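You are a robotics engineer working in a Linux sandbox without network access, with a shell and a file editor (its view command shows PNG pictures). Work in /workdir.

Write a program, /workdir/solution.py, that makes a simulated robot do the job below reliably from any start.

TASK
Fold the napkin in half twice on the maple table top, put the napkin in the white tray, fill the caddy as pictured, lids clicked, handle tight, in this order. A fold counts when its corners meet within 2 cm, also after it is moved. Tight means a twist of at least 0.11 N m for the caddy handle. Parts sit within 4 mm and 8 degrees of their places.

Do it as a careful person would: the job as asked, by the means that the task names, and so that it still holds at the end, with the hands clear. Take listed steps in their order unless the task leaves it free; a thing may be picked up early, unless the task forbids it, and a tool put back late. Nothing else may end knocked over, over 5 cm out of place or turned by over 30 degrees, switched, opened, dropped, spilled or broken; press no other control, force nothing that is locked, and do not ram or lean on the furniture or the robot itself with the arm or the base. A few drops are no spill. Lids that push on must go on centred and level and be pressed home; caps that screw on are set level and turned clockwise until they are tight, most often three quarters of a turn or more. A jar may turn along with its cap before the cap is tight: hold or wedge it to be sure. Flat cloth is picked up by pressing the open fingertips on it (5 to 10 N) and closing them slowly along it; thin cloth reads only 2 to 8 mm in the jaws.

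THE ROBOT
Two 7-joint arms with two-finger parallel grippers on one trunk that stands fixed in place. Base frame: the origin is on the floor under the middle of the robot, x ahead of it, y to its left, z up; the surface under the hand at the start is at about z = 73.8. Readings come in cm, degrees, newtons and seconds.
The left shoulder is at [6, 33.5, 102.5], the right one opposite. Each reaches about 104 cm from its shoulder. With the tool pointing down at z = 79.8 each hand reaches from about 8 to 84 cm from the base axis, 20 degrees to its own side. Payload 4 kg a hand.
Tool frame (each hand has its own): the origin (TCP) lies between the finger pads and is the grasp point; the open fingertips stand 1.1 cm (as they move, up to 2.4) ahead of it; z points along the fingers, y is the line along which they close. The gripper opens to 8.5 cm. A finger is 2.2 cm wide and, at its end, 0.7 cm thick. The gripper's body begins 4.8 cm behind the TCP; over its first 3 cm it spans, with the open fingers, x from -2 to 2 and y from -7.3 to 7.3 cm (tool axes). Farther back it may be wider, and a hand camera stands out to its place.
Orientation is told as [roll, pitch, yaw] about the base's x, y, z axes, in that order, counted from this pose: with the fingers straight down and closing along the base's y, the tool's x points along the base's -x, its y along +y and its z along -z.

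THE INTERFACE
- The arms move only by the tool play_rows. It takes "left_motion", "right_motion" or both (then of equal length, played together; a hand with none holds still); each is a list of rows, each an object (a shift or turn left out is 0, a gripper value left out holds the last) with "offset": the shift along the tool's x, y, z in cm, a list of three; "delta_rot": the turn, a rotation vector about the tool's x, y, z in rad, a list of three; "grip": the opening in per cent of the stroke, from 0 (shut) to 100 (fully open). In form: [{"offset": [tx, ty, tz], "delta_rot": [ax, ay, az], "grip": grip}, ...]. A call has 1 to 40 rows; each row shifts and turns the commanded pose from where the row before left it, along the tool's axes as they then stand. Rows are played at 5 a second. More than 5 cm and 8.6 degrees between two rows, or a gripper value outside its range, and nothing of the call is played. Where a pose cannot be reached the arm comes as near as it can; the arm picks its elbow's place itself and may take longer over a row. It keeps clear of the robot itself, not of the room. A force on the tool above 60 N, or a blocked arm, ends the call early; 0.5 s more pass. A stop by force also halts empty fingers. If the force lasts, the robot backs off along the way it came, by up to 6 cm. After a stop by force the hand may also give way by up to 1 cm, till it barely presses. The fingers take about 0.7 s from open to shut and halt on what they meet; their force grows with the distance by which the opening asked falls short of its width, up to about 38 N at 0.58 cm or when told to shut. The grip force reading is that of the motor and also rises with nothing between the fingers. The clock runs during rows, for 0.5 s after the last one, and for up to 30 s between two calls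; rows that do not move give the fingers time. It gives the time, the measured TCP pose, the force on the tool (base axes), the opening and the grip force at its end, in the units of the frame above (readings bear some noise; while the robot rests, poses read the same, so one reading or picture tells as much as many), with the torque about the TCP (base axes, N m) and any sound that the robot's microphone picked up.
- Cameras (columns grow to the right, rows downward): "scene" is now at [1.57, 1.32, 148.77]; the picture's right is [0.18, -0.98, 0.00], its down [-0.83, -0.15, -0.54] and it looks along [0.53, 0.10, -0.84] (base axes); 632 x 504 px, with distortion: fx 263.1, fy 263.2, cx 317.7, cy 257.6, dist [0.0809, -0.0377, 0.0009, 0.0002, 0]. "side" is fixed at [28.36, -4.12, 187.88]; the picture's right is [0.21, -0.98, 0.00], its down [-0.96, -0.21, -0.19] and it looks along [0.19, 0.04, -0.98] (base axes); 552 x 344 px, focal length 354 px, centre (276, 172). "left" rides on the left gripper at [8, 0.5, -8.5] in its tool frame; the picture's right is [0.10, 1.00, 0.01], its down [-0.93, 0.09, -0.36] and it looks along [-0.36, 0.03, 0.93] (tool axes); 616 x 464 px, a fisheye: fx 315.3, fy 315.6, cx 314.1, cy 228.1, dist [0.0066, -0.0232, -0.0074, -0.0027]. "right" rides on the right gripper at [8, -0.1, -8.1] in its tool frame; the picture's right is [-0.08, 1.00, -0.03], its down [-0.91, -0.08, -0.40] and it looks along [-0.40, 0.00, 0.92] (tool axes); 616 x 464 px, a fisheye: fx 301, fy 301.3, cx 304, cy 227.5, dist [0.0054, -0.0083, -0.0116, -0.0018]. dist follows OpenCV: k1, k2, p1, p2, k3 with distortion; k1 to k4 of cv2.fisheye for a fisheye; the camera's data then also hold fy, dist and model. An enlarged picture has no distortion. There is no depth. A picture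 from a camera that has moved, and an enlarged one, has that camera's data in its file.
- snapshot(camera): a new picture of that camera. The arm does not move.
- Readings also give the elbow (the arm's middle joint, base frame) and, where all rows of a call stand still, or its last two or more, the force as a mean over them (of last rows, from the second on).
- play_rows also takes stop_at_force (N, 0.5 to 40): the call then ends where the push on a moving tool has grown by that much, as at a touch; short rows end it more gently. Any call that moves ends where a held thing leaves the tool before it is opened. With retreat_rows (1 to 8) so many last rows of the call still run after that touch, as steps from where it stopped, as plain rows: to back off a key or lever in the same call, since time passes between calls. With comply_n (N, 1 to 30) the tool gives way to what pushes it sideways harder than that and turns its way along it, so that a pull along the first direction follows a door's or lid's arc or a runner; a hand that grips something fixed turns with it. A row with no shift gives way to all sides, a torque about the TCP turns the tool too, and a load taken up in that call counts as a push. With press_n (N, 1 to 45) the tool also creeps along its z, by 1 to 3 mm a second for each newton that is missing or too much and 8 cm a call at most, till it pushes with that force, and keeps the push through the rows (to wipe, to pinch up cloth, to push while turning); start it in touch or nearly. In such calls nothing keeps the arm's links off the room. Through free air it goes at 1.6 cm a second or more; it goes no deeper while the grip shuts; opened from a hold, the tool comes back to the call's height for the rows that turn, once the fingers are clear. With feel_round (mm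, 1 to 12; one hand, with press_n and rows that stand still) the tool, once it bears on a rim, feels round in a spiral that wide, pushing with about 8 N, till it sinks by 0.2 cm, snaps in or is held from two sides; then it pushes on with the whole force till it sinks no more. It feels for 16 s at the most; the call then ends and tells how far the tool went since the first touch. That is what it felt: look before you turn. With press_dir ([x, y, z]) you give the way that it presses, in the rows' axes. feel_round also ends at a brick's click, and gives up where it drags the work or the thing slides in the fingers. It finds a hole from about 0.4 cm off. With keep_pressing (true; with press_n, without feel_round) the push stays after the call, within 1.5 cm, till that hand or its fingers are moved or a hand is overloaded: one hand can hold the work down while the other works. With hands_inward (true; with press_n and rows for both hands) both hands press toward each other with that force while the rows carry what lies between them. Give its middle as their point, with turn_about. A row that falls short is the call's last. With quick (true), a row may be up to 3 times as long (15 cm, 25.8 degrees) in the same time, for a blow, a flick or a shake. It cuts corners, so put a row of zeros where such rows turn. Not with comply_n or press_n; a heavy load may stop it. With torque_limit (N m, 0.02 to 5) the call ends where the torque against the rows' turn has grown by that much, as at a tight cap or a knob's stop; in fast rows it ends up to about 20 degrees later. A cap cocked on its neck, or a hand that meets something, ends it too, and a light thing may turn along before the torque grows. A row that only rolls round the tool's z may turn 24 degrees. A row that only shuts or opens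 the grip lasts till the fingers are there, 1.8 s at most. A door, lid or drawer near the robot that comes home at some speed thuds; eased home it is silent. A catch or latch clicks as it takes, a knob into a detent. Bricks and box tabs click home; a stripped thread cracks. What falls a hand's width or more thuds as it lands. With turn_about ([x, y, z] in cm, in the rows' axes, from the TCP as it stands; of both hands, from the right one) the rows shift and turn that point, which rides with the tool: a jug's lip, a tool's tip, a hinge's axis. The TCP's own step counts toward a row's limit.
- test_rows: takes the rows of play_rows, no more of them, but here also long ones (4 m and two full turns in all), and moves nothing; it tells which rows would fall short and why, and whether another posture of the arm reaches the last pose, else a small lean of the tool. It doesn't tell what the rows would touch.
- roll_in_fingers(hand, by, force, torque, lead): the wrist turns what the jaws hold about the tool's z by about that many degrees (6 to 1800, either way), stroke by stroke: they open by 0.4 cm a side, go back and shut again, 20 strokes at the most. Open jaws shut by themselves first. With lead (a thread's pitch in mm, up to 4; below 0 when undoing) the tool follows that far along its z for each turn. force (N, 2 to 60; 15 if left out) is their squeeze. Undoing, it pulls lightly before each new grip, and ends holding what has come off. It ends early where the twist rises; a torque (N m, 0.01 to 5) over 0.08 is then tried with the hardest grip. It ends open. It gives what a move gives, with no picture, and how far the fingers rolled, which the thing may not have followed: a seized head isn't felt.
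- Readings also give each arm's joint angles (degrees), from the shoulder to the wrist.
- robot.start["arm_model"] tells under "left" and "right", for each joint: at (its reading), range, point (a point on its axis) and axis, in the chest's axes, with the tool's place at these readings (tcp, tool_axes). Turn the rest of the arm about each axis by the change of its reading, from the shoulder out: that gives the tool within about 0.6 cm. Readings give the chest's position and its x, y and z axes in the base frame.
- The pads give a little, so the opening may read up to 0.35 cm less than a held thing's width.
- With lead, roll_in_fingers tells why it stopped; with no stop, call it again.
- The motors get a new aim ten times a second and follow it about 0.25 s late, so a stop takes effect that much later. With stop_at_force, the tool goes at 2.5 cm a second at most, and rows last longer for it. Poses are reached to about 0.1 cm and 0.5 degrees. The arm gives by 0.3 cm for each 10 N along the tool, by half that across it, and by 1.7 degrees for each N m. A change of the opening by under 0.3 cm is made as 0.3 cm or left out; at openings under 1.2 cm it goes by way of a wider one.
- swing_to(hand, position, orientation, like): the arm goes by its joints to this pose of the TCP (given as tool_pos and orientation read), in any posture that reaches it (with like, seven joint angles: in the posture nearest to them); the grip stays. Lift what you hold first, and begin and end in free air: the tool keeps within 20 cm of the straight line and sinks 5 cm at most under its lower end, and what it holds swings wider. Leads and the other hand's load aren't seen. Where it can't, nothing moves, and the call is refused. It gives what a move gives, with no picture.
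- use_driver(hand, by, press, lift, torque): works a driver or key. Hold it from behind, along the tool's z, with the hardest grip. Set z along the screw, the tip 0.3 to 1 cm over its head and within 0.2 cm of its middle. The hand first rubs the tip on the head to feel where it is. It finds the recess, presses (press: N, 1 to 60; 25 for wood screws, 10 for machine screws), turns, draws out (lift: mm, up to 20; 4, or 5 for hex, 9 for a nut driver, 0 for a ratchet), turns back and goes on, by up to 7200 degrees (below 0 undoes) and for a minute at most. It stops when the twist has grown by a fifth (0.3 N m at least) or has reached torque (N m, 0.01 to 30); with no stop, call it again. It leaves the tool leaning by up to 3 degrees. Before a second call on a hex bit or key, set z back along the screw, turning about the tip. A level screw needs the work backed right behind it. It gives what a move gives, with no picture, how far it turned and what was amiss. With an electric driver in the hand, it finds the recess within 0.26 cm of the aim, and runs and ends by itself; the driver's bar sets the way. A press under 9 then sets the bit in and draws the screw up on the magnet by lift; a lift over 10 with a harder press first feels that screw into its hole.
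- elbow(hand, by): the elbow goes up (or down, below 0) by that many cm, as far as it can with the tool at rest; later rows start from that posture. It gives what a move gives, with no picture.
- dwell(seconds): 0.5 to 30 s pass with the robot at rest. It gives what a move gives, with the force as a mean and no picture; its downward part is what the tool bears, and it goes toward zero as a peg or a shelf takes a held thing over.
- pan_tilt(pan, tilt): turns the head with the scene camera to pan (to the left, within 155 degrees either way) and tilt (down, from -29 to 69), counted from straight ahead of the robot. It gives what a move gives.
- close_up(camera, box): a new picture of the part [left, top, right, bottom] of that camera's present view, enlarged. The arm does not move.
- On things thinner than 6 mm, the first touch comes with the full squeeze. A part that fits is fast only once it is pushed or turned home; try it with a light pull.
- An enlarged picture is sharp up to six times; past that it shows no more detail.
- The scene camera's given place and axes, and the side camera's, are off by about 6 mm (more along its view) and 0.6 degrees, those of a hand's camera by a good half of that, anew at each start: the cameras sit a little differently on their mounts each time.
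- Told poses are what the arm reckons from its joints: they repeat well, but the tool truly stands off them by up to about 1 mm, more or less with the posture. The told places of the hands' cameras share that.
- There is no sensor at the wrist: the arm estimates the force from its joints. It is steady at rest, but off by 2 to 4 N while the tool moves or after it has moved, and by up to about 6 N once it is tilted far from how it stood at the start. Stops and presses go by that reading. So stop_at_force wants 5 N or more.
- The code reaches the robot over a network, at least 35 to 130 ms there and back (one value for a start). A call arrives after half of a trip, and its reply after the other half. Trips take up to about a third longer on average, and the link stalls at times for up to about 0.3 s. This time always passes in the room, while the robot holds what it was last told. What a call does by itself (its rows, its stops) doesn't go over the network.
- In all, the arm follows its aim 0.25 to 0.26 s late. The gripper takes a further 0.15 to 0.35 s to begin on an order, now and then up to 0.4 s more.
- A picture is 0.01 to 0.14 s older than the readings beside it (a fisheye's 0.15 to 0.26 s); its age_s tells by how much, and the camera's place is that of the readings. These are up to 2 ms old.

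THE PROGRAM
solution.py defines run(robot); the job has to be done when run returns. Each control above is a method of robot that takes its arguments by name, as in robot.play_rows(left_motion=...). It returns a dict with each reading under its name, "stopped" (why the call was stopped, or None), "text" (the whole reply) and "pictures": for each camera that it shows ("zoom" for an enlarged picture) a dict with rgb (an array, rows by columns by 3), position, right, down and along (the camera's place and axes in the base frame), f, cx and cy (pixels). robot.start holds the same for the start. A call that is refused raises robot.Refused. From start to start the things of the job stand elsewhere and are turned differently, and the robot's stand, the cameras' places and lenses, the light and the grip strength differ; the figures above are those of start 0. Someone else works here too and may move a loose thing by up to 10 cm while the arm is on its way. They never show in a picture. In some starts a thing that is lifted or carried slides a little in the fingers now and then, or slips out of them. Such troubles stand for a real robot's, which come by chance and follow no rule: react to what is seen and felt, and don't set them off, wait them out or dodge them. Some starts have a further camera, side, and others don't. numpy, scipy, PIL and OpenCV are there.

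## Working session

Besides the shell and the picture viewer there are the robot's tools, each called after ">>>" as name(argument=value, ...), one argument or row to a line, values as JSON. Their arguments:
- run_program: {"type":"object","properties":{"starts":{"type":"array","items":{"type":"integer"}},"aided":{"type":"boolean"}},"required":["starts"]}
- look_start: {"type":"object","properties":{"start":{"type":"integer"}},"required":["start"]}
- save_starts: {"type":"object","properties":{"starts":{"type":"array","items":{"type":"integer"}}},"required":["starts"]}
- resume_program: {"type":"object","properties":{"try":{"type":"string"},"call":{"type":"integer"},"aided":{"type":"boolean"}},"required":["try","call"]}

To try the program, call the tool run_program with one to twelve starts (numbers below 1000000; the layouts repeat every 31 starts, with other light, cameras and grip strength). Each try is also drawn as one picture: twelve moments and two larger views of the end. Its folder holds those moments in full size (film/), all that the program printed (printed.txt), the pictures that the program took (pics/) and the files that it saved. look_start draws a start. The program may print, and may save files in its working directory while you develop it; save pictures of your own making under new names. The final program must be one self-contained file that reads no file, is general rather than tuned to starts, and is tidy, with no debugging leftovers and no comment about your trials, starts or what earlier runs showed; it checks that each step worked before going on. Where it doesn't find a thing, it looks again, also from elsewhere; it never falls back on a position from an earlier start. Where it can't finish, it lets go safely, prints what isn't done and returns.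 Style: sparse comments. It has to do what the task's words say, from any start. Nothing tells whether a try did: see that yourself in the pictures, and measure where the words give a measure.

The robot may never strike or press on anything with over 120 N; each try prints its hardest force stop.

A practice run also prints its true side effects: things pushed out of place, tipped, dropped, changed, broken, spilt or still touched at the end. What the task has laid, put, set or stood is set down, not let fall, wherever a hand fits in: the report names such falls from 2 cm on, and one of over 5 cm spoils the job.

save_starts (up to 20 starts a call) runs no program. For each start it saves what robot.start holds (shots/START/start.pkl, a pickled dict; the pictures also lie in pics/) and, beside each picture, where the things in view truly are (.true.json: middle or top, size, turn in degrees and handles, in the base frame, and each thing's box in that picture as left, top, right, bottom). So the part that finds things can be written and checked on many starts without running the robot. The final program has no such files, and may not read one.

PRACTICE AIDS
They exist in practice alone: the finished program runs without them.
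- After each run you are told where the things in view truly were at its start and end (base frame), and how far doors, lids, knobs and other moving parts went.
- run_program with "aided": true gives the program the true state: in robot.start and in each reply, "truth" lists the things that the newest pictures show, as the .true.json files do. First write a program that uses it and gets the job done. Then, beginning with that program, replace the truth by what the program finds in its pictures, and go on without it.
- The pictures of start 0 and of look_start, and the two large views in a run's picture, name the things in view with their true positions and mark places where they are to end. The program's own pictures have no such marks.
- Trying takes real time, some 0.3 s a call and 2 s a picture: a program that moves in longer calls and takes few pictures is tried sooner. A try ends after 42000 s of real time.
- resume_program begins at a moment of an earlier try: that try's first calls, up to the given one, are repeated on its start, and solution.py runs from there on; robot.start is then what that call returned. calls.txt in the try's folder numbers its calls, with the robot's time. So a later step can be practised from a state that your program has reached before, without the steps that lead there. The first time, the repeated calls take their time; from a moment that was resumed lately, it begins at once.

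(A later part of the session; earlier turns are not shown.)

View /workdir/pics/m.png

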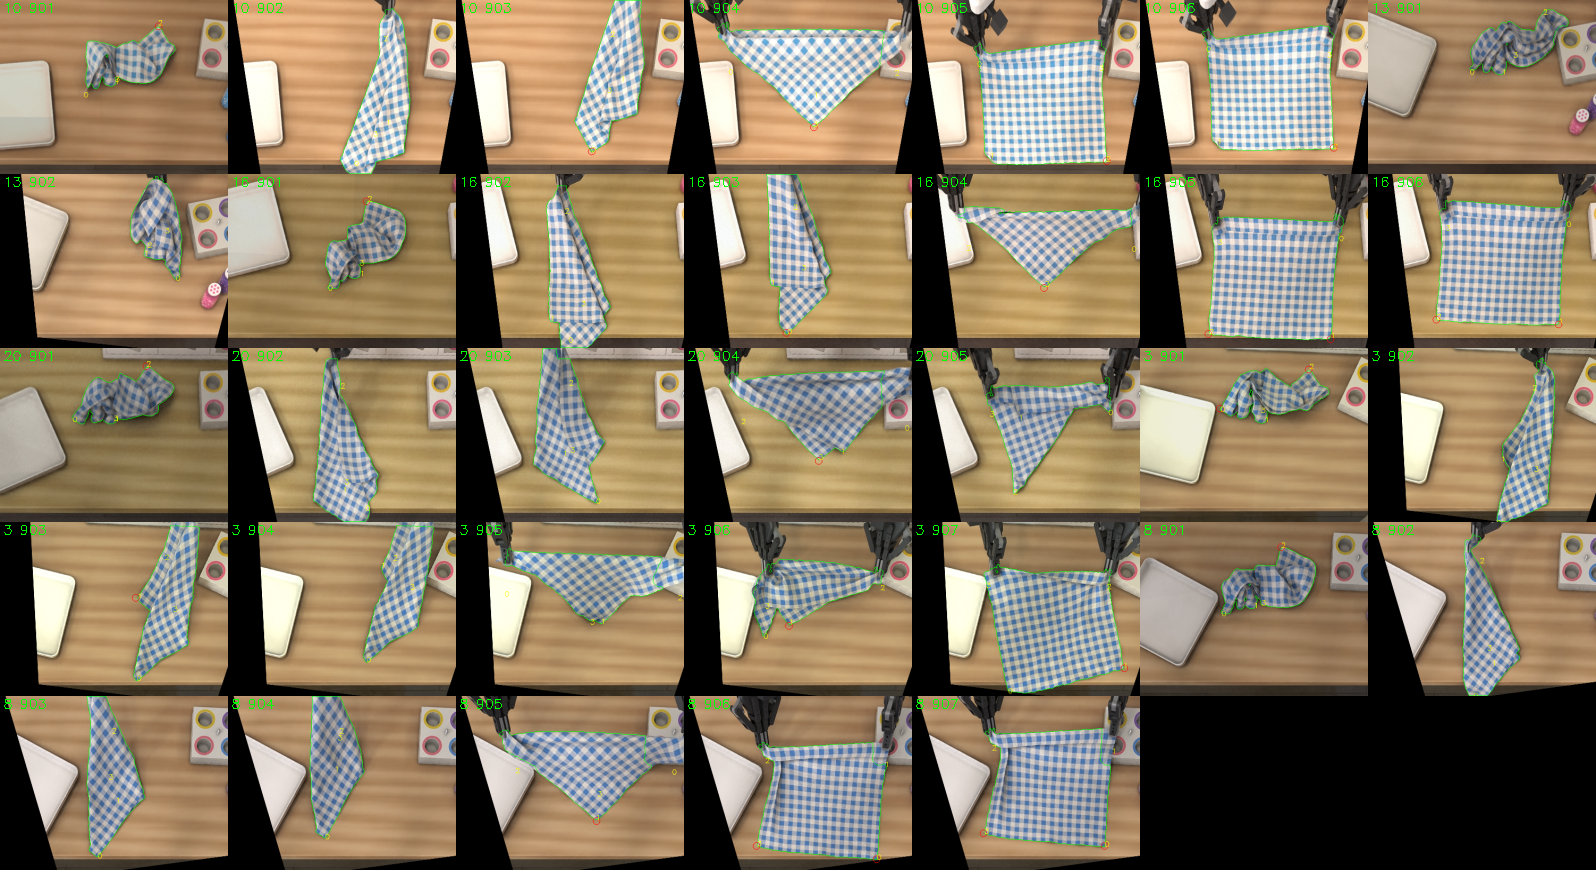

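```bash
cd /workdir && wc src/*.py && head -c 29000 src/i_napkin.py
```

```text
   180    763   6387 src/a_geom.py
   198   1074   9419 src/b_robot.py
   163    950   8065 src/c_sight.py
   256   1623  13024 src/d_find.py
   367   2344  20170 src/e_site.py
   279   1609  14641 src/f_parts.py
   201    911   9117 src/g_caddy.py
   124    840   7211 src/h_cloth.py
   863   5531  48334 src/i_napkin.py
    29    100   1039 src/j_main.py
  2660  15745 137407 total


TRAIL, FREE_LENGTH, WHOLE_HEM, FOLD_DEPTH = 13., 26.75, 30.6, 11.75
BACK_ARCH = [(19.6, 8.5), (14.6, 10.7), (11.6, 10.7), (8.6, 9.3), (5.1, 6.5), (0.6, 2.8), (0.6, 0.6)]
SCOOP_GAP, STRIP_WIDTH, TRAIL_TURN = 6., 15.7, 85.
ARCH = [(0.02, 4), (0.08, 7.3), (0.17, 10), (0.29, 11.8), (0.42, 12.5), (0.55, 12), (0.68, 9), (0.8, 5.8), (0.91, 3), (1, 1.4)]

Pinch = collections.namedtuple('Pinch', 'xy closing gap force anchored')
Hold = collections.namedtuple('Hold', 'worth pinch inward side', defaults=[0])
Takeup = collections.namedtuple('Takeup', 'cost pinches stances')
Station = collections.namedtuple('Station', 'xy height yaw span pitch tilt')


class Missed(Trouble):
    """A pinch came up empty."""


class Slipped(Trouble):
    """A hand lost the cloth."""


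def crowding(arms, options, gaps, apart=15):
    """A cost for each pairing of the two arms' stances, for hands or forearms that come too near each other."""
    hands, forearms = [], []
    for arm, stances, gap in zip(arms, options, gaps):
        hands.append(np.array([pos + hand_balls(gap)[:, :3] @ R.T for _, pos, R in stances]))
        forearms.append(np.array([np.linspace(arm.shoulder, pos - WRIST * R[:, 2], 16) for _, pos, R in stances]))
    hands, forearms = (np.linalg.norm(a[:, None, :, None] - b[None, :, None], axis=-1) for a, b in (hands, forearms))
    radii = hand_balls(0)[:, 3]
    return 30 * np.maximum(0, 3 - (hands - radii - radii[:, None]).min((2, 3))) + 12 * np.maximum(0, apart - forearms.min((2, 3)))


def holds_cloth(arm):
    return 0.08 <= arm.gap < 2.5


def closing_rows(arm, pinch):
    """Rows that close the fingers slowly; an anchored pinch leaves the finger on its closing side in place."""
    count = max(1, int(arm.gap / 0.5))
    step = arm.axes.T @ at(way(pinch.closing), 0) * pinch.anchored * arm.gap / 2 / count
    gaps = np.linspace(min(arm.gap, STROKE), 0, count + 1)[1:]
    rows = [{'grip': 100 * gap / STROKE, 'offset': (step * bool(i) + [0.01 * (-1) ** i, 0, 0]).tolist()}
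            for i, gap in enumerate([*gaps, 0.])]
    return [{}, *rows, {'grip': 0}]


def extend(tracks, goals, speed):
    """Add equally many poses to each arm's track, up to its goal."""
    count = max(len(arm.path(*goal, tracks[arm][-1], speed)) for arm, goal in goals.items())
    for arm, goal in goals.items():
        tracks[arm] += arm.path(*goal, tracks[arm][-1], rows=count)


class Draper:
    """Pinches the cloth with one hand or both, carries it and lays it down.

    A station gives the point between the hands, the way they face, their distance, their forward lean
    and how much higher the left one is.
    """

    def __init__(self, site):
        self.site, self.bot = site, site.bot
        self.held, self.steady, self.blocked_at = {}, [], []
        self.station = None

    def pinch_stances(self, arm, pinch, spins, goal):
        site = self.site
        yaws, leans = tilted([pinch.closing + 90, pinch.closing - 90], range(-50, 51, 5))
        points = at(pinch.xy, site.table.z) + np.outer(1.1 * np.abs(tool(yaws, leans)[:, 2, 0]), UP)
        stances = []
        for cost, pos, R in site.stances(arm, points, tip_reach(pinch.gap), yaws, leans, pinch.gap, ['napkin']):
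            roll = np.abs(arm.roll_of(pos, R) + spins - wrap(arm.bearing(goal) - arm.bearing(pos, R))).max()
            stances.append(Stance(cost + 3 * max(0, roll - 135) + 2 * max(0, norm(goal - arm.shoulder[:2]) - 55), pos, R))
        return stances

    def plan(self, pinches, goal, spin=0.):
        """The best stances for these hands' pinches. Two hands are to end side by side at the goal, one turned by spin."""
        arms, turns = self.bot.arms, np.array([0, TRAIL_TURN])
        if all(arm in pinches or arm in self.held for arm in arms):
            left, right = (pinches[arm].xy if arm in pinches else arm.tip[:2] for arm in arms)
            spin, turns = wrap(self.site.table.yaw + 90 - heading(left - right)), np.zeros(1)
        options = [self.pinch_stances(arm, pinches[arm], spin - arm.side * turns, goal) if arm in pinches
                   else [Stance(0, arm.pos, arm.axes)] for arm in arms]
        costs = np.add.outer(*([stance.cost for stance in stances] for stances in options))
        costs += crowding(arms, options, [pinches.get(arm, arm).gap for arm in arms])
        best = np.unravel_index(costs.argmin(), costs.shape)
        return Takeup(costs.min() + 2 * max(0, abs(spin) - 95) * (len(pinches) + len(self.held) - 1), pinches,
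                      {arm: stances[i] for arm, stances, i in zip(arms, options, best) if arm in pinches})

    def pleat(self, plan):
        """Press the fingertips on the cloth and close them slowly."""
        site = self.site
        for arm, (_, pos, R) in plan.stances.items():
            aside = 3 * arm.side * site.table.leftward * (len(plan.stances) - 1)
            site.travel(arm, arm.within_reach(pos + at(aside, 9), R), R, plan.pinches[arm].gap)
        for height in (6, 0.5):
            self.bot.move_both({arm: (pos + height * UP, R) for arm, (_, pos, R) in plan.stances.items()}, speed=1.5)
        force = max(pinch.force for pinch in plan.pinches.values())
        for _ in range(5):
            if not self.bot.play({arm: closing_rows(arm, pinch) for arm, pinch in plan.pinches.items()}, press_n=force):
                break

    def pinch(self, plan, facing=None):
        self.pleat(plan)
        self.hold(plan, facing)

    def hold(self, plan, facing=None):
        log('pinched', round(plan.cost), [(arm.name, self.site.table.local(p.xy).round(1).tolist(), arm.gap) for arm, p in plan.pinches.items()])  # DEV
        if not all(holds_cloth(arm) for arm in plan.stances):
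            self.let_go(plan.stances)
            raise Missed('the fingers did not catch the napkin')
        self.steady = list(self.held)
        self.take_station([*self.held, *plan.stances], facing)
        self.held.update({arm: turn(UP, -self.station.yaw) @ arm.axes for arm in plan.stances})

    def take_station(self, arms, facing):
        tips = np.array([arm.tip for arm in self.bot.arms if arm in arms]) - self.site.table.z * UP
        middle, across = tips.mean(0), tips[0] - tips[-1]
        yaw = heading(across) - 90 if len(tips) == 2 else facing
        self.station = Station(middle[:2], middle[2], yaw, norm(across[:2]), 0., across[2])

    def check_hold(self):
        empty = [arm for arm in self.held if not holds_cloth(arm)]
        if empty:
            log('slipped', [arm.name for arm in empty])  # DEV
            self.let_go(empty)
            raise Slipped('the napkin slipped out of the fingers')

    def pose(self, arm, station):
        site = self.site
        xy = station.xy + arm.side * station.span / 2 * way(station.yaw + 90)
        posts = site.posts(['napkin'])
        below = posts[np.linalg.norm(posts[:, :2] - xy, axis=1) < posts[:, 2] + 1.8, 3]
        height = max([station.height + arm.side * station.tilt / 2, *below + 1.2])
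        pitches = np.arange(-60, 62, 2)
        yaw = site.table.yaw if arm in self.steady else station.yaw
        poses = [yaw_and_lean(turn(UP, yaw) @ turn([0, -1, 0], pitch) @ self.held[arm]) for pitch in pitches]
        stances = site.stances(arm, at(xy, site.level(height)), tip_reach(0), *map(np.array, zip(*poses)), 0, ['napkin'])
        return stances[np.argmin([s.cost for s in stances] + 1.5 * np.abs(pitches - station.pitch))][1:]

    def carry(self, *changes, speed=2.5):
        """Pass through stations, each given by what differs from the one before."""
        poses = {arm: [(arm.pos, arm.axes)] for arm in self.held}
        for change in changes:
            start, end = self.station, self.station._replace(**change)
            end = end._replace(yaw=start.yaw + wrap(end.yaw - start.yaw))
            legs = int(abs(end.yaw - start.yaw) / 15) + 1
            for share in np.arange(1, legs + 1) / legs:
                self.station = Station(*(a + share * (b - a) for a, b in zip(start, end)))
                extend(poses, {arm: self.pose(arm, self.station) for arm in self.held}, speed)
        self.follow(poses)

    def follow(self, tracks):
        """Cloth that settles in the fingers can stop a move; it then goes on from where it is."""
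        for _ in range(4):
            stopped = self.bot.play({arm: arm.rows(track[1:]) for arm, track in tracks.items()})
            self.check_hold()
            if not stopped or 'blocked' in stopped:
                break
            done = np.argmin(sum(np.array([norm(pos - arm.pos) for pos, _ in track]) for arm, track in tracks.items()))
            rest, tracks = tracks, {arm: [(arm.pos, arm.axes)] for arm in tracks}
            extend(tracks, {arm: track[done] for arm, track in rest.items()}, 2)
            tracks = {arm: track + rest[arm][done + 1:] for arm, track in tracks.items()}
        log('carried', [(arm.name, round(norm(arm.pos - t[-1][0]), 1), round(angle_between(arm.axes, t[-1][1]))) for arm, t in tracks.items()]) if any(norm(arm.pos - t[-1][0]) > 1.5 for arm, t in tracks.items()) else 0  # DEV
        if any(norm(arm.pos - track[-1][0]) > 5 for arm, track in tracks.items()):
            self.take_station(self.held, self.station.yaw)
            raise Trouble('the arms cannot carry the napkin that way')

    def stretch(self, most):
        """Draw the left hand away until the resting right hand feels the cloth pull."""
        left, right = self.bot.arms
        apart, rest = unit(left.tip - right.tip), right.force
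        for _ in range(10):
            pull, left_over = (right.force - rest) @ apart, most - norm(left.tip - right.tip)
            if pull > 0.6 or left_over < 0.2:
                break
            if left_over > 3:
                left.shift(apart * left_over, speed=0.3, stop_at_force=5)
            else:
                left.shift(apart * 0.3)
        log('stretched %.1f -> %.1f pull %.1f' % (self.station.span, norm(left.tip - right.tip), pull), _)  # DEV
        if pull > 2:
            left.shift(apart * (1 - pull) / 12)
        self.station = self.station._replace(xy=(left.tip + right.tip)[:2] / 2, span=norm((left.tip - right.tip)[:2]))

    def hang(self, side, length, depth=-5):
        """Lift the cloth and let it hang down before the table's front edge.

        A single hand turns the face that it has pinched toward the robot, so that this face comes to lie uppermost again.
        """
        table, start = self.site.table, self.station
        yaw = table.yaw - TRAIL_TURN * sum(arm.side for arm in self.held)
        low = max(start.height, 4 + abs(start.tilt) / 2)
        swung = bool(self.steady) * 0.6 * wrap(table.yaw - start.yaw)
        self.carry(dict(height=low, span=max(0, start.span - 0.3)), speed=1)
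        apart = np.hypot(start.span, start.tilt)
        span = min(NAPKIN, max(self.station.span, min(24, apart - 1), apart - 4))
        self.carry(dict(height=max(low, length / 2), yaw=start.yaw + swung, tilt=0.7 * start.tilt, pitch=0),
                   dict(height=length, yaw=yaw, xy=table.spot(12, side), tilt=0, span=span),
                   dict(height=length + 1, xy=table.spot(depth, side)))

    def drag_in(self, side, depth, height=4.5):
        """Draw the hanging cloth over the table's edge, which keeps its end from folding under."""
        table = self.site.table
        self.carry(dict(xy=table.spot(-5, side), height=height + 0.5))
        self.carry(dict(xy=table.spot(0, side), height=height, pitch=-10),
                   dict(xy=table.spot(6, side), height=height + 1, pitch=-25),
                   dict(xy=table.spot(depth, side), height=height, pitch=-30), speed=1.5)

    def drop_hem(self):
        """Open the outer fingers only, so that the hem falls over the table's edge and cannot tuck under."""
        bot, inward, gaps = self.bot, at(self.site.table.inward, 0), np.linspace(1, 4, 4)
        self.held = {}
        bot.play({arm: arm.rows([(arm.pos - inward * gap / 2, arm.axes) for gap in gaps], gaps) for arm in bot.arms})
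        bot.move_both({arm: (arm.within_reach(arm.pos + 8 * UP, arm.axes), None) for arm in bot.arms}, speed=2)

    def let_go(self, arms, ahead=0.):
        arms = list(arms)
        self.held = {arm: axes for arm, axes in self.held.items() if arm not in arms}
        self.bot.play({arm: [{'grip': min(100, 35 + 12 * arm.gap)}, {}] for arm in arms})
        for step, speed in ((at(ahead * way(self.station.yaw if ahead else 0), 2), 1), (8 * UP, 2.5)):
            self.bot.move_both({arm: (arm.within_reach(arm.pos + step, arm.axes), None) for arm in arms}, speed=speed)
        self.site.park(*arms)
        if self.held:
            self.take_station(self.held, self.station.yaw)
        self.steady = []

    def lay_down(self, ahead=2.5):
        self.carry(dict(height=1.5), speed=1.5)
        self.let_go(self.held, ahead)

    def slide(self, middle, spread, stops):
        """Press the open fingertips on the folded cloth and slide it through these places and turns."""
        site, options = self.site, []
        yaws, leans = tilted([spread + 90, spread - 90], range(-30, 31, 5))
        for arm in self.bot.arms:
            legs = [site.stances(arm, at(xy, site.level(0.9)), tip_reach(SCOOP_GAP), yaws + spin,
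                                 leans @ turn(UP, -spin)[:2, :2], SCOOP_GAP, ['napkin']) for xy, spin in [(middle, 0), *stops]]
            for stances in zip(*legs):
                rolls = [arm.roll_of(pos, R) for _, pos, R in stances]
                options.append((sum(stance.cost for stance in stances) + 300 * (np.abs(np.diff(rolls)).max() > 180), arm, stances))
        cost, arm, ((_, pos, R), *stances) = min(options, key=lambda option: option[0])
        log('slide', arm.name, round(cost))  # DEV
        site.travel(arm, arm.within_reach(pos + 5 * UP, R), R, SCOOP_GAP)
        arm.move(pos, R, speed=1)
        tracks = {arm: [(pos, R)]}
        for stance in stances:
            extend(tracks, {arm: stance[1:]}, 0.8)
        arm.play([{}] * 7 + arm.rows(tracks[arm]) + [{}] * 2, press_n=5)
        arm.move(arm.within_reach(arm.pos + 6 * UP, arm.axes), speed=1.5)


class Overhang:
    """Corners of the folded napkin that hang over the table's edge, where a hand can take them all by their faces.

    Places on the cloth are told from these corners: along the hem that runs by the table's edge, and across it.
    """

    def __init__(self, draper, arm, corner, facing):
        self.draper, self.site, self.bot = draper, draper.site, draper.bot
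        self.arm, self.corner, self.yaw = arm, corner, facing - 90 * arm.side
        self.frame = np.array([way(self.yaw), way(facing)])

    def stance(self):
        """The pose that has the lower finger beneath the corners."""
        arm, table = self.arm, self.site.table
        start = self.corner + self.BITE * self.frame[0]
        spot = start - self.frame[1] * (table.local(start)[0] + 1.8) / (self.frame[1] @ table.inward)
        splay, lean, roll = np.array(list(itertools.product(range(5, 31, 5), range(50, 76, 5), range(-20, 31, 10)))).T
        headings = table.yaw + arm.side * (splay - 90)
        yaws, leans = headings - arm.side * (90 + roll), (way(headings) * lean).T
        points = at(spot, table.z - 3.1) + arm.side * SCOOP_GAP / 2 * tool(yaws, leans)[..., 1]
        stances = self.site.stances(arm, points, tip_reach(SCOOP_GAP), yaws, leans, SCOOP_GAP, ['napkin'], way(headings).T * 58)
        starts = np.array([self.run_up(pos, R) for _, pos, R in stances])
        room = self.site.clearance(starts, tool(yaws, leans), SCOOP_GAP, ['napkin'])
        costs = [cost + 30 * max(0, CROUCH - arm.stretch(start + 4.5 * UP, R)) for (cost, _, R), start in zip(stances, starts)]
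        costs += 0.3 * (splay + np.abs(roll)) + 80 * np.maximum(0, 0.5 - room) + 20 * np.maximum(0, STAND_FRONT + 7 - starts[:, 0])
        return stances[costs.argmin()]._replace(cost=costs.min())

    @staticmethod
    def run_up(pos, R):
        return pos - at(6 * unit(R[:2, 2]), 0)

    def footprint(self):
        return self.corner + list(itertools.product(np.linspace(0, self.LENGTH, 17), range(0, 17, 2))) @ self.frame

    def cost(self):
        cramp = max(0, 2.5 - self.site.room_at(self.footprint(), ['napkin']).min())
        return self.stance().cost + 25 * cramp + 15 * sum(max(0, 5 - norm(self.corner - xy)) for xy in self.draper.blocked_at)

    def claims(self):
        """The room that the hand and the cloth need here, as balls."""
        (_, pos, R), hand = self.stance(), hand_balls(SCOOP_GAP)
        return np.vstack([np.c_[origin + hand[:, :3] @ R.T, hand[:, 3] + 1] for origin in (pos, self.run_up(pos, R))]
                         + [(*xy, self.site.table.z, 2.) for xy in self.footprint()])

    def reach_beneath(self, pos, R):
        arm, site, before = self.arm, self.site, self.run_up(pos, R)
        poses = site.route(arm, before + 4.5 * UP, R, SCOOP_GAP)
        arm.play(arm.rows(poses[:len(poses) // 2 + 1], SCOOP_GAP))
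        arm.raise_elbow()
        site.travel(arm, before + 4.5 * UP, R, SCOOP_GAP)
        arm.move(before, R, speed=2, settle=2)
        if all(arm.move(pos, R, speed=1, stop_at_force=force) for force in (10, 15, 20)) or norm(arm.pos - pos) > 0.8:
            arm.move(before, R, speed=1)
            arm.move(before + 4.5 * UP, R)
            raise Trouble('the hand met something on its way beneath the corners')

    def take(self):
        arm, site = self.arm, self.site
        (_, pos, R), inward = self.stance(), at(site.table.inward, 0)
        try:
            self.reach_beneath(pos, R)
        except Trouble:
            self.draper.blocked_at.append(self.corner)
            raise
        raised = arm.path(pos - 0.3 * inward + 4.1 * UP, R, speed=0.7)
        arm.play(arm.rows(raised + raised[-1:] + arm.path(pos + 0.9 * inward + 4.1 * UP, R, raised[-1], 0.6)))
        corners(site, 'beneath')  # DEV
        gaps = np.linspace(SCOOP_GAP, 0, 9)
        poses = [(arm.pos - R @ [0, arm.side * (SCOOP_GAP - gap) / 2, tip_reach(gap) - tip_reach(SCOOP_GAP)], R) for gap in gaps]
        arm.play(arm.rows(poses, [*gaps[1:], 0]) + [{'grip': 0}])
        corners(site, 'taken %.1f,%.1f,%.1f:' % (*site.table.local(arm.tip), arm.tip[2] - site.table.z))  # DEV
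        if not holds_cloth(arm):
            self.release([arm])
            raise Missed('the fingers did not catch the overhanging corners')

    def release(self, arms):
        """Draw the fingers off the cloth's end, which then falls forward."""
        self.draper.held = {}
        self.bot.play({arm: [{'grip': min(100, 15 + 12 * arm.gap)}] for arm in arms})
        tracks = {arm: arm.path(arm.within_reach(arm.pos - 4 * arm.axes[:, 2], arm.axes), rows=6) for arm in arms}
        self.bot.play({arm: arm.rows(track, np.linspace(2, 4.5, 6)) for arm, track in tracks.items()})
        self.bot.move_both({arm: (arm.within_reach(arm.pos + 6 * UP, arm.axes), None) for arm in arms})


class Turner(Overhang):
    """Turns the overhanging end of the once folded napkin over onto the other end."""

    LENGTH, SKEW, OVERHANG, BITE = NAPKIN, 9., 2.9, 2.3

    def side_hems(self):
        """Where the side hems pass while the first fold is made."""
        return self.corner + list(itertools.product((0, NAPKIN), range(0, 31, 2))) @ np.array([self.frame[0], self.site.table.inward])

    def cost(self):
        ends = {self.arm: (NAPKIN - 3, 1), self.arm.other: (NAPKIN - 4, STRIP_WIDTH)}
        far = sum(max(0, norm(self.corner + end @ self.frame - arm.shoulder[:2]) - 66) for arm, end in ends.items())
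        tight = max(0, 2 - self.site.room_at(self.side_hems(), ['napkin', 'tray', 'caddy']).min())
        return super().cost() + self.crease_hold().cost + 2 * far + 40 * tight

    def claims(self):
        return np.vstack([super().claims()] + [(*xy, self.site.table.z, 2.) for xy in self.side_hems()])

    def crease_hold(self):
        pinch = Pinch(self.corner + (1.75, STRIP_WIDTH - 0.8) @ self.frame, self.yaw, 4.7, 10, True)
        return self.draper.plan({self.arm.other: pinch}, pinch.xy + 26 * self.frame[0])

    def carry(self, goals):
        """Move both hands' fingertips over an arch to their goals, leaning back more and more."""
        site, arms = self.site, self.bot.arms
        tracks = {arm: [(arm.pos, arm.axes)] for arm in arms}
        tweaks = np.array(list(itertools.product(range(-15, 16, 5), repeat=2)))
        for share, height in ARCH:
            options, costs = [], []
            for arm in arms:
                yaw, lean = yaw_and_lean(arm.axes)
                tip = at(arm.tip[:2] + share * (goals[arm] - arm.tip[:2]), site.level(height))
                yaws = np.full(len(tweaks), yaw + min(1, 2 * share) * wrap(self.yaw + 90 - yaw, 180))
                lean = lean + share * ((-25, 15 * (arm is self.arm)) @ self.frame - lean)
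                leans = yaw_and_lean(tracks[arm][-1][1])[1] + tweaks
                options.append(site.stances(arm, tip, tip_reach(0), yaws, leans, 3 * share, ['napkin'], lean))
                costs.append([stance.cost for stance in options[-1]])
            costs = np.add.outer(*costs) + crowding(arms, options, (0, 0), 0)
            best = np.unravel_index(costs.argmin(), costs.shape)
            extend(tracks, {arm: stances[i][1:] for arm, stances, i in zip(arms, options, best)}, 1.8)
        log('arc', round(costs.min()), [(self.frame @ yaw_and_lean(t[-1][1])[1]).round().tolist() for t in tracks.values()])  # DEV
        self.draper.follow(tracks)

    def drawn(self, target):
        """Where the far corner has got to while this end was taken up."""
        before = (self.site.cloth.spots @ self.frame[0]).max()
        self.site.look_at_cloth(self.corner + (NAPKIN / 2, 8) @ self.frame)
        pull = before - (self.site.cloth.spots @ self.frame[0]).max()
        log('pull %.1f' % pull); snapshot(self.site)  # DEV
        return target - self.frame[0] * (pull if -1 < pull < 2.5 else 0.8)

    def turn_over(self, target):
        arm, other = self.arm, self.arm.other
        self.take()
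        bites = {arm: (-3.2, (arm.tip[:2] - self.corner) @ self.frame[1] + 0.4), other: (-3.5, STRIP_WIDTH - 0.8)}
        arm.shift(at(0.8 * self.frame[1], 0.2))
        try:
            self.draper.pleat(self.crease_hold())
            target = self.drawn(target)
            self.draper.held = dict.fromkeys(self.bot.arms, TOOL_DOWN)
            self.draper.check_hold()
            self.carry({hand: target + bite @ self.frame for hand, bite in bites.items()})
            corners(self.site, 'over')  # DEV
        finally:
            self.release([hand for hand in self.bot.arms if hand.gap < 2.5])


class Tower(Overhang):
    """Tows the twice folded napkin by its four corners over the rim into the tray."""

    LENGTH, SKEW, OVERHANG, BITE = NAPKIN / 2, 25., 3.7, 2.8

    def landing(self, end, swung):
        """The cost of ending there with the napkin swung round that far, and how far the hand best lags behind."""
        (yaw, lean), options = yaw_and_lean(self.arm.axes), []
        for turned in range(0, 91, 15):
            spin = swung + turned
            leans = np.outer(np.arange(-30, 46, 5), way(heading(lean) + spin))
            stance = self.site.stance(self.arm, at(end, self.site.level(1.8)), tip_reach(0), np.full(len(leans), yaw + spin),
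                                      leans, 3., ['napkin'], leans[-1])
            options.append((stance.cost + 0.3 * abs(turned - 20), turned))
        return min(options)

    def track(self):
        """The stations that leave the trailing napkin square in the tray."""
        site, tray, tracks = self.site, self.site.tray, []
        start, facing, lead = self.arm.tip[:2], self.yaw - 131, 8.
        for way_in in tray.yaw + np.arange(49, 360, 90):
            end = tray.xy + lead * way(way_in)
            cost, turned = self.landing(end, way_in - facing)
            for aside, run_up in itertools.product(range(-40, 41, 10), (4, 8, 14, 20)):
                via, tail = tray.xy - run_up * way(way_in + aside), start - TRAIL * way(facing)
                spots, yaws = np.vstack([np.linspace(start, via, 12)[1:], np.linspace(via, end, 12)[1:]]), []
                for xy in spots:
                    tail = xy - TRAIL * unit(xy - tail)
                    yaws.append(facing + wrap(heading(xy - tail) - facing))
                middles = spots - lead * way(yaws).T
                room = min(site.room_at(middles, ['napkin', 'tray']).min(), site.table.local(middles)[:, 0].min() + 5)
                turns = wrap(np.diff([facing, heading(via - start), heading(end - via)]))
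                flaws = (3 * abs(wrap(yaws[-1] - way_in)) + np.sum(turns ** 2) / 300 + 3 * max(0, abs(turns[0]) - 95)
                         + 8 * max(0, 12 - room) + 2 * max(0, norm(via - self.arm.shoulder[:2]) - 72))
                tracks.append((cost + flaws, spots, yaws + np.linspace(0, turned, len(yaws)) - facing))
        cost, spots, spins = min(tracks, key=lambda track: track[0])
        log('track', round(cost), site.table.local(spots[[0, 10, -1]]).round().tolist(), spins[[10, -1]].round())  # DEV
        return [dict(xy=xy, yaw=self.draper.station.yaw + spin, height=5, pitch=-45) for xy, spin in zip(spots, spins)]

    def tow(self):
        arm, draper = self.arm, self.draper
        self.take()
        yaw, lean = yaw_and_lean(arm.axes)
        draper.take_station([arm], heading(-lean))
        draper.station = draper.station._replace(pitch=-norm(lean))
        draper.held, draper.steady = {arm: tool(yaw - draper.station.yaw)}, []
        try:
            track = self.track()
            draper.carry(dict(xy=draper.station.xy + self.frame[1] - self.frame[0], height=3), speed=1)
            draper.carry(*track[:-3], speed=1.5)
            draper.carry(track[-1] | dict(height=1.8), speed=1)
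        finally:
            self.release([arm])


class Folder:
    """Spreads the napkin, folds it twice and lays it in the tray."""

    def __init__(self, picker):
        self.picker, self.site, self.draper = picker, picker.site, Draper(picker.site)
        self.hidden = self.site.cloth.spots[::40]
        self.misses, self.merits, self.hems_taken = [], dict.fromkeys(self.site.bot.arms, 0), 0
        self.folds, self.place, self.corners_toward = 0, None, 0.
        self.claims = self.claim_room()

    def lane(self):
        """How far from the table's end the spread napkin best fits between the caddy and the tray."""
        site, table = self.site, self.site.table
        posts = site.posts(['napkin', *site.parts])
        depth, side = table.local(posts).T
        middles = np.arange(table.local(site.caddy.xy)[1], table.local(site.tray.xy)[1], 0.5)
        overlap = np.maximum(0, NAPKIN / 2 + 2.5 + posts[:, 2] - np.abs(side - middles[:, None]))
        weights = np.interp(depth, [14, 19, 32, 38], [7, 1, 0.6, 0])
        return middles[np.argmin((overlap * weights).max(1) - 0.001 * middles)]

    def intrusion(self, name, spots, claims):
        """How far a part at each of these spots reaches into the lane or into claimed room."""
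        kind, (depth, side) = KINDS[name[0]], self.site.table.local(spots).T
        aside = np.linalg.norm(np.array(spots)[:, None, :2] - claims[:, :2], axis=2) - kind.radius
        apart = np.hypot(np.maximum(0, aside), np.maximum(0, claims[:, 2] - self.site.level(kind.height)))
        return np.maximum((claims[:, 3] - apart).max(1), np.minimum(side - self.lane() + NAPKIN / 2 + 4, 40 - depth))

    def strays(self, claims):
        """The parts that lie in the way."""
        return [name for name, part in self.site.parts.items() if self.intrusion(name, part_posts(name, part), claims).max() > 0]

    def claim_room(self):
        """The room for taking up overhanging corners, where that is easy and few parts have to make way."""
        cleared = copy.copy(self.site)
        cleared.parts = {}
        return np.vstack([self.place_for(kind, Draper(cleared), lambda place: 12 * len(self.strays(place.claims()))).claims()
                          for kind in (Turner, Tower)])

    def put_aside(self, name):
        def wanted(spots):
            margin = 2.5 if name[0] == 'shaker' else 1
            return -20 * np.maximum(0, self.intrusion(name, spots, self.claims) + margin) - 0.05 * self.site.table.local(spots)[:, 1]

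        self.picker.move(name, *self.picker.free_spot(name, wanted))

    def effort(self, name):
        """How hard a part is to grip; a low one with cloth close round it may be half covered."""
        part, cloth = self.site.parts[name], self.site.cloth
        around = np.sum(np.linalg.norm(cloth.spots - part.xy, axis=1) < 3.5) * cloth.cell ** 2
        return min(grip.cost for grip in self.picker.grips(name, part)) + 15 * around * (name[0] != 'shaker')

    def clear_lane(self):
        """Move the parts aside that can be gripped; true when none is left in the way or hidden."""
        for _ in range(12):
            costs = {name: self.effort(name) for name in self.stray
```

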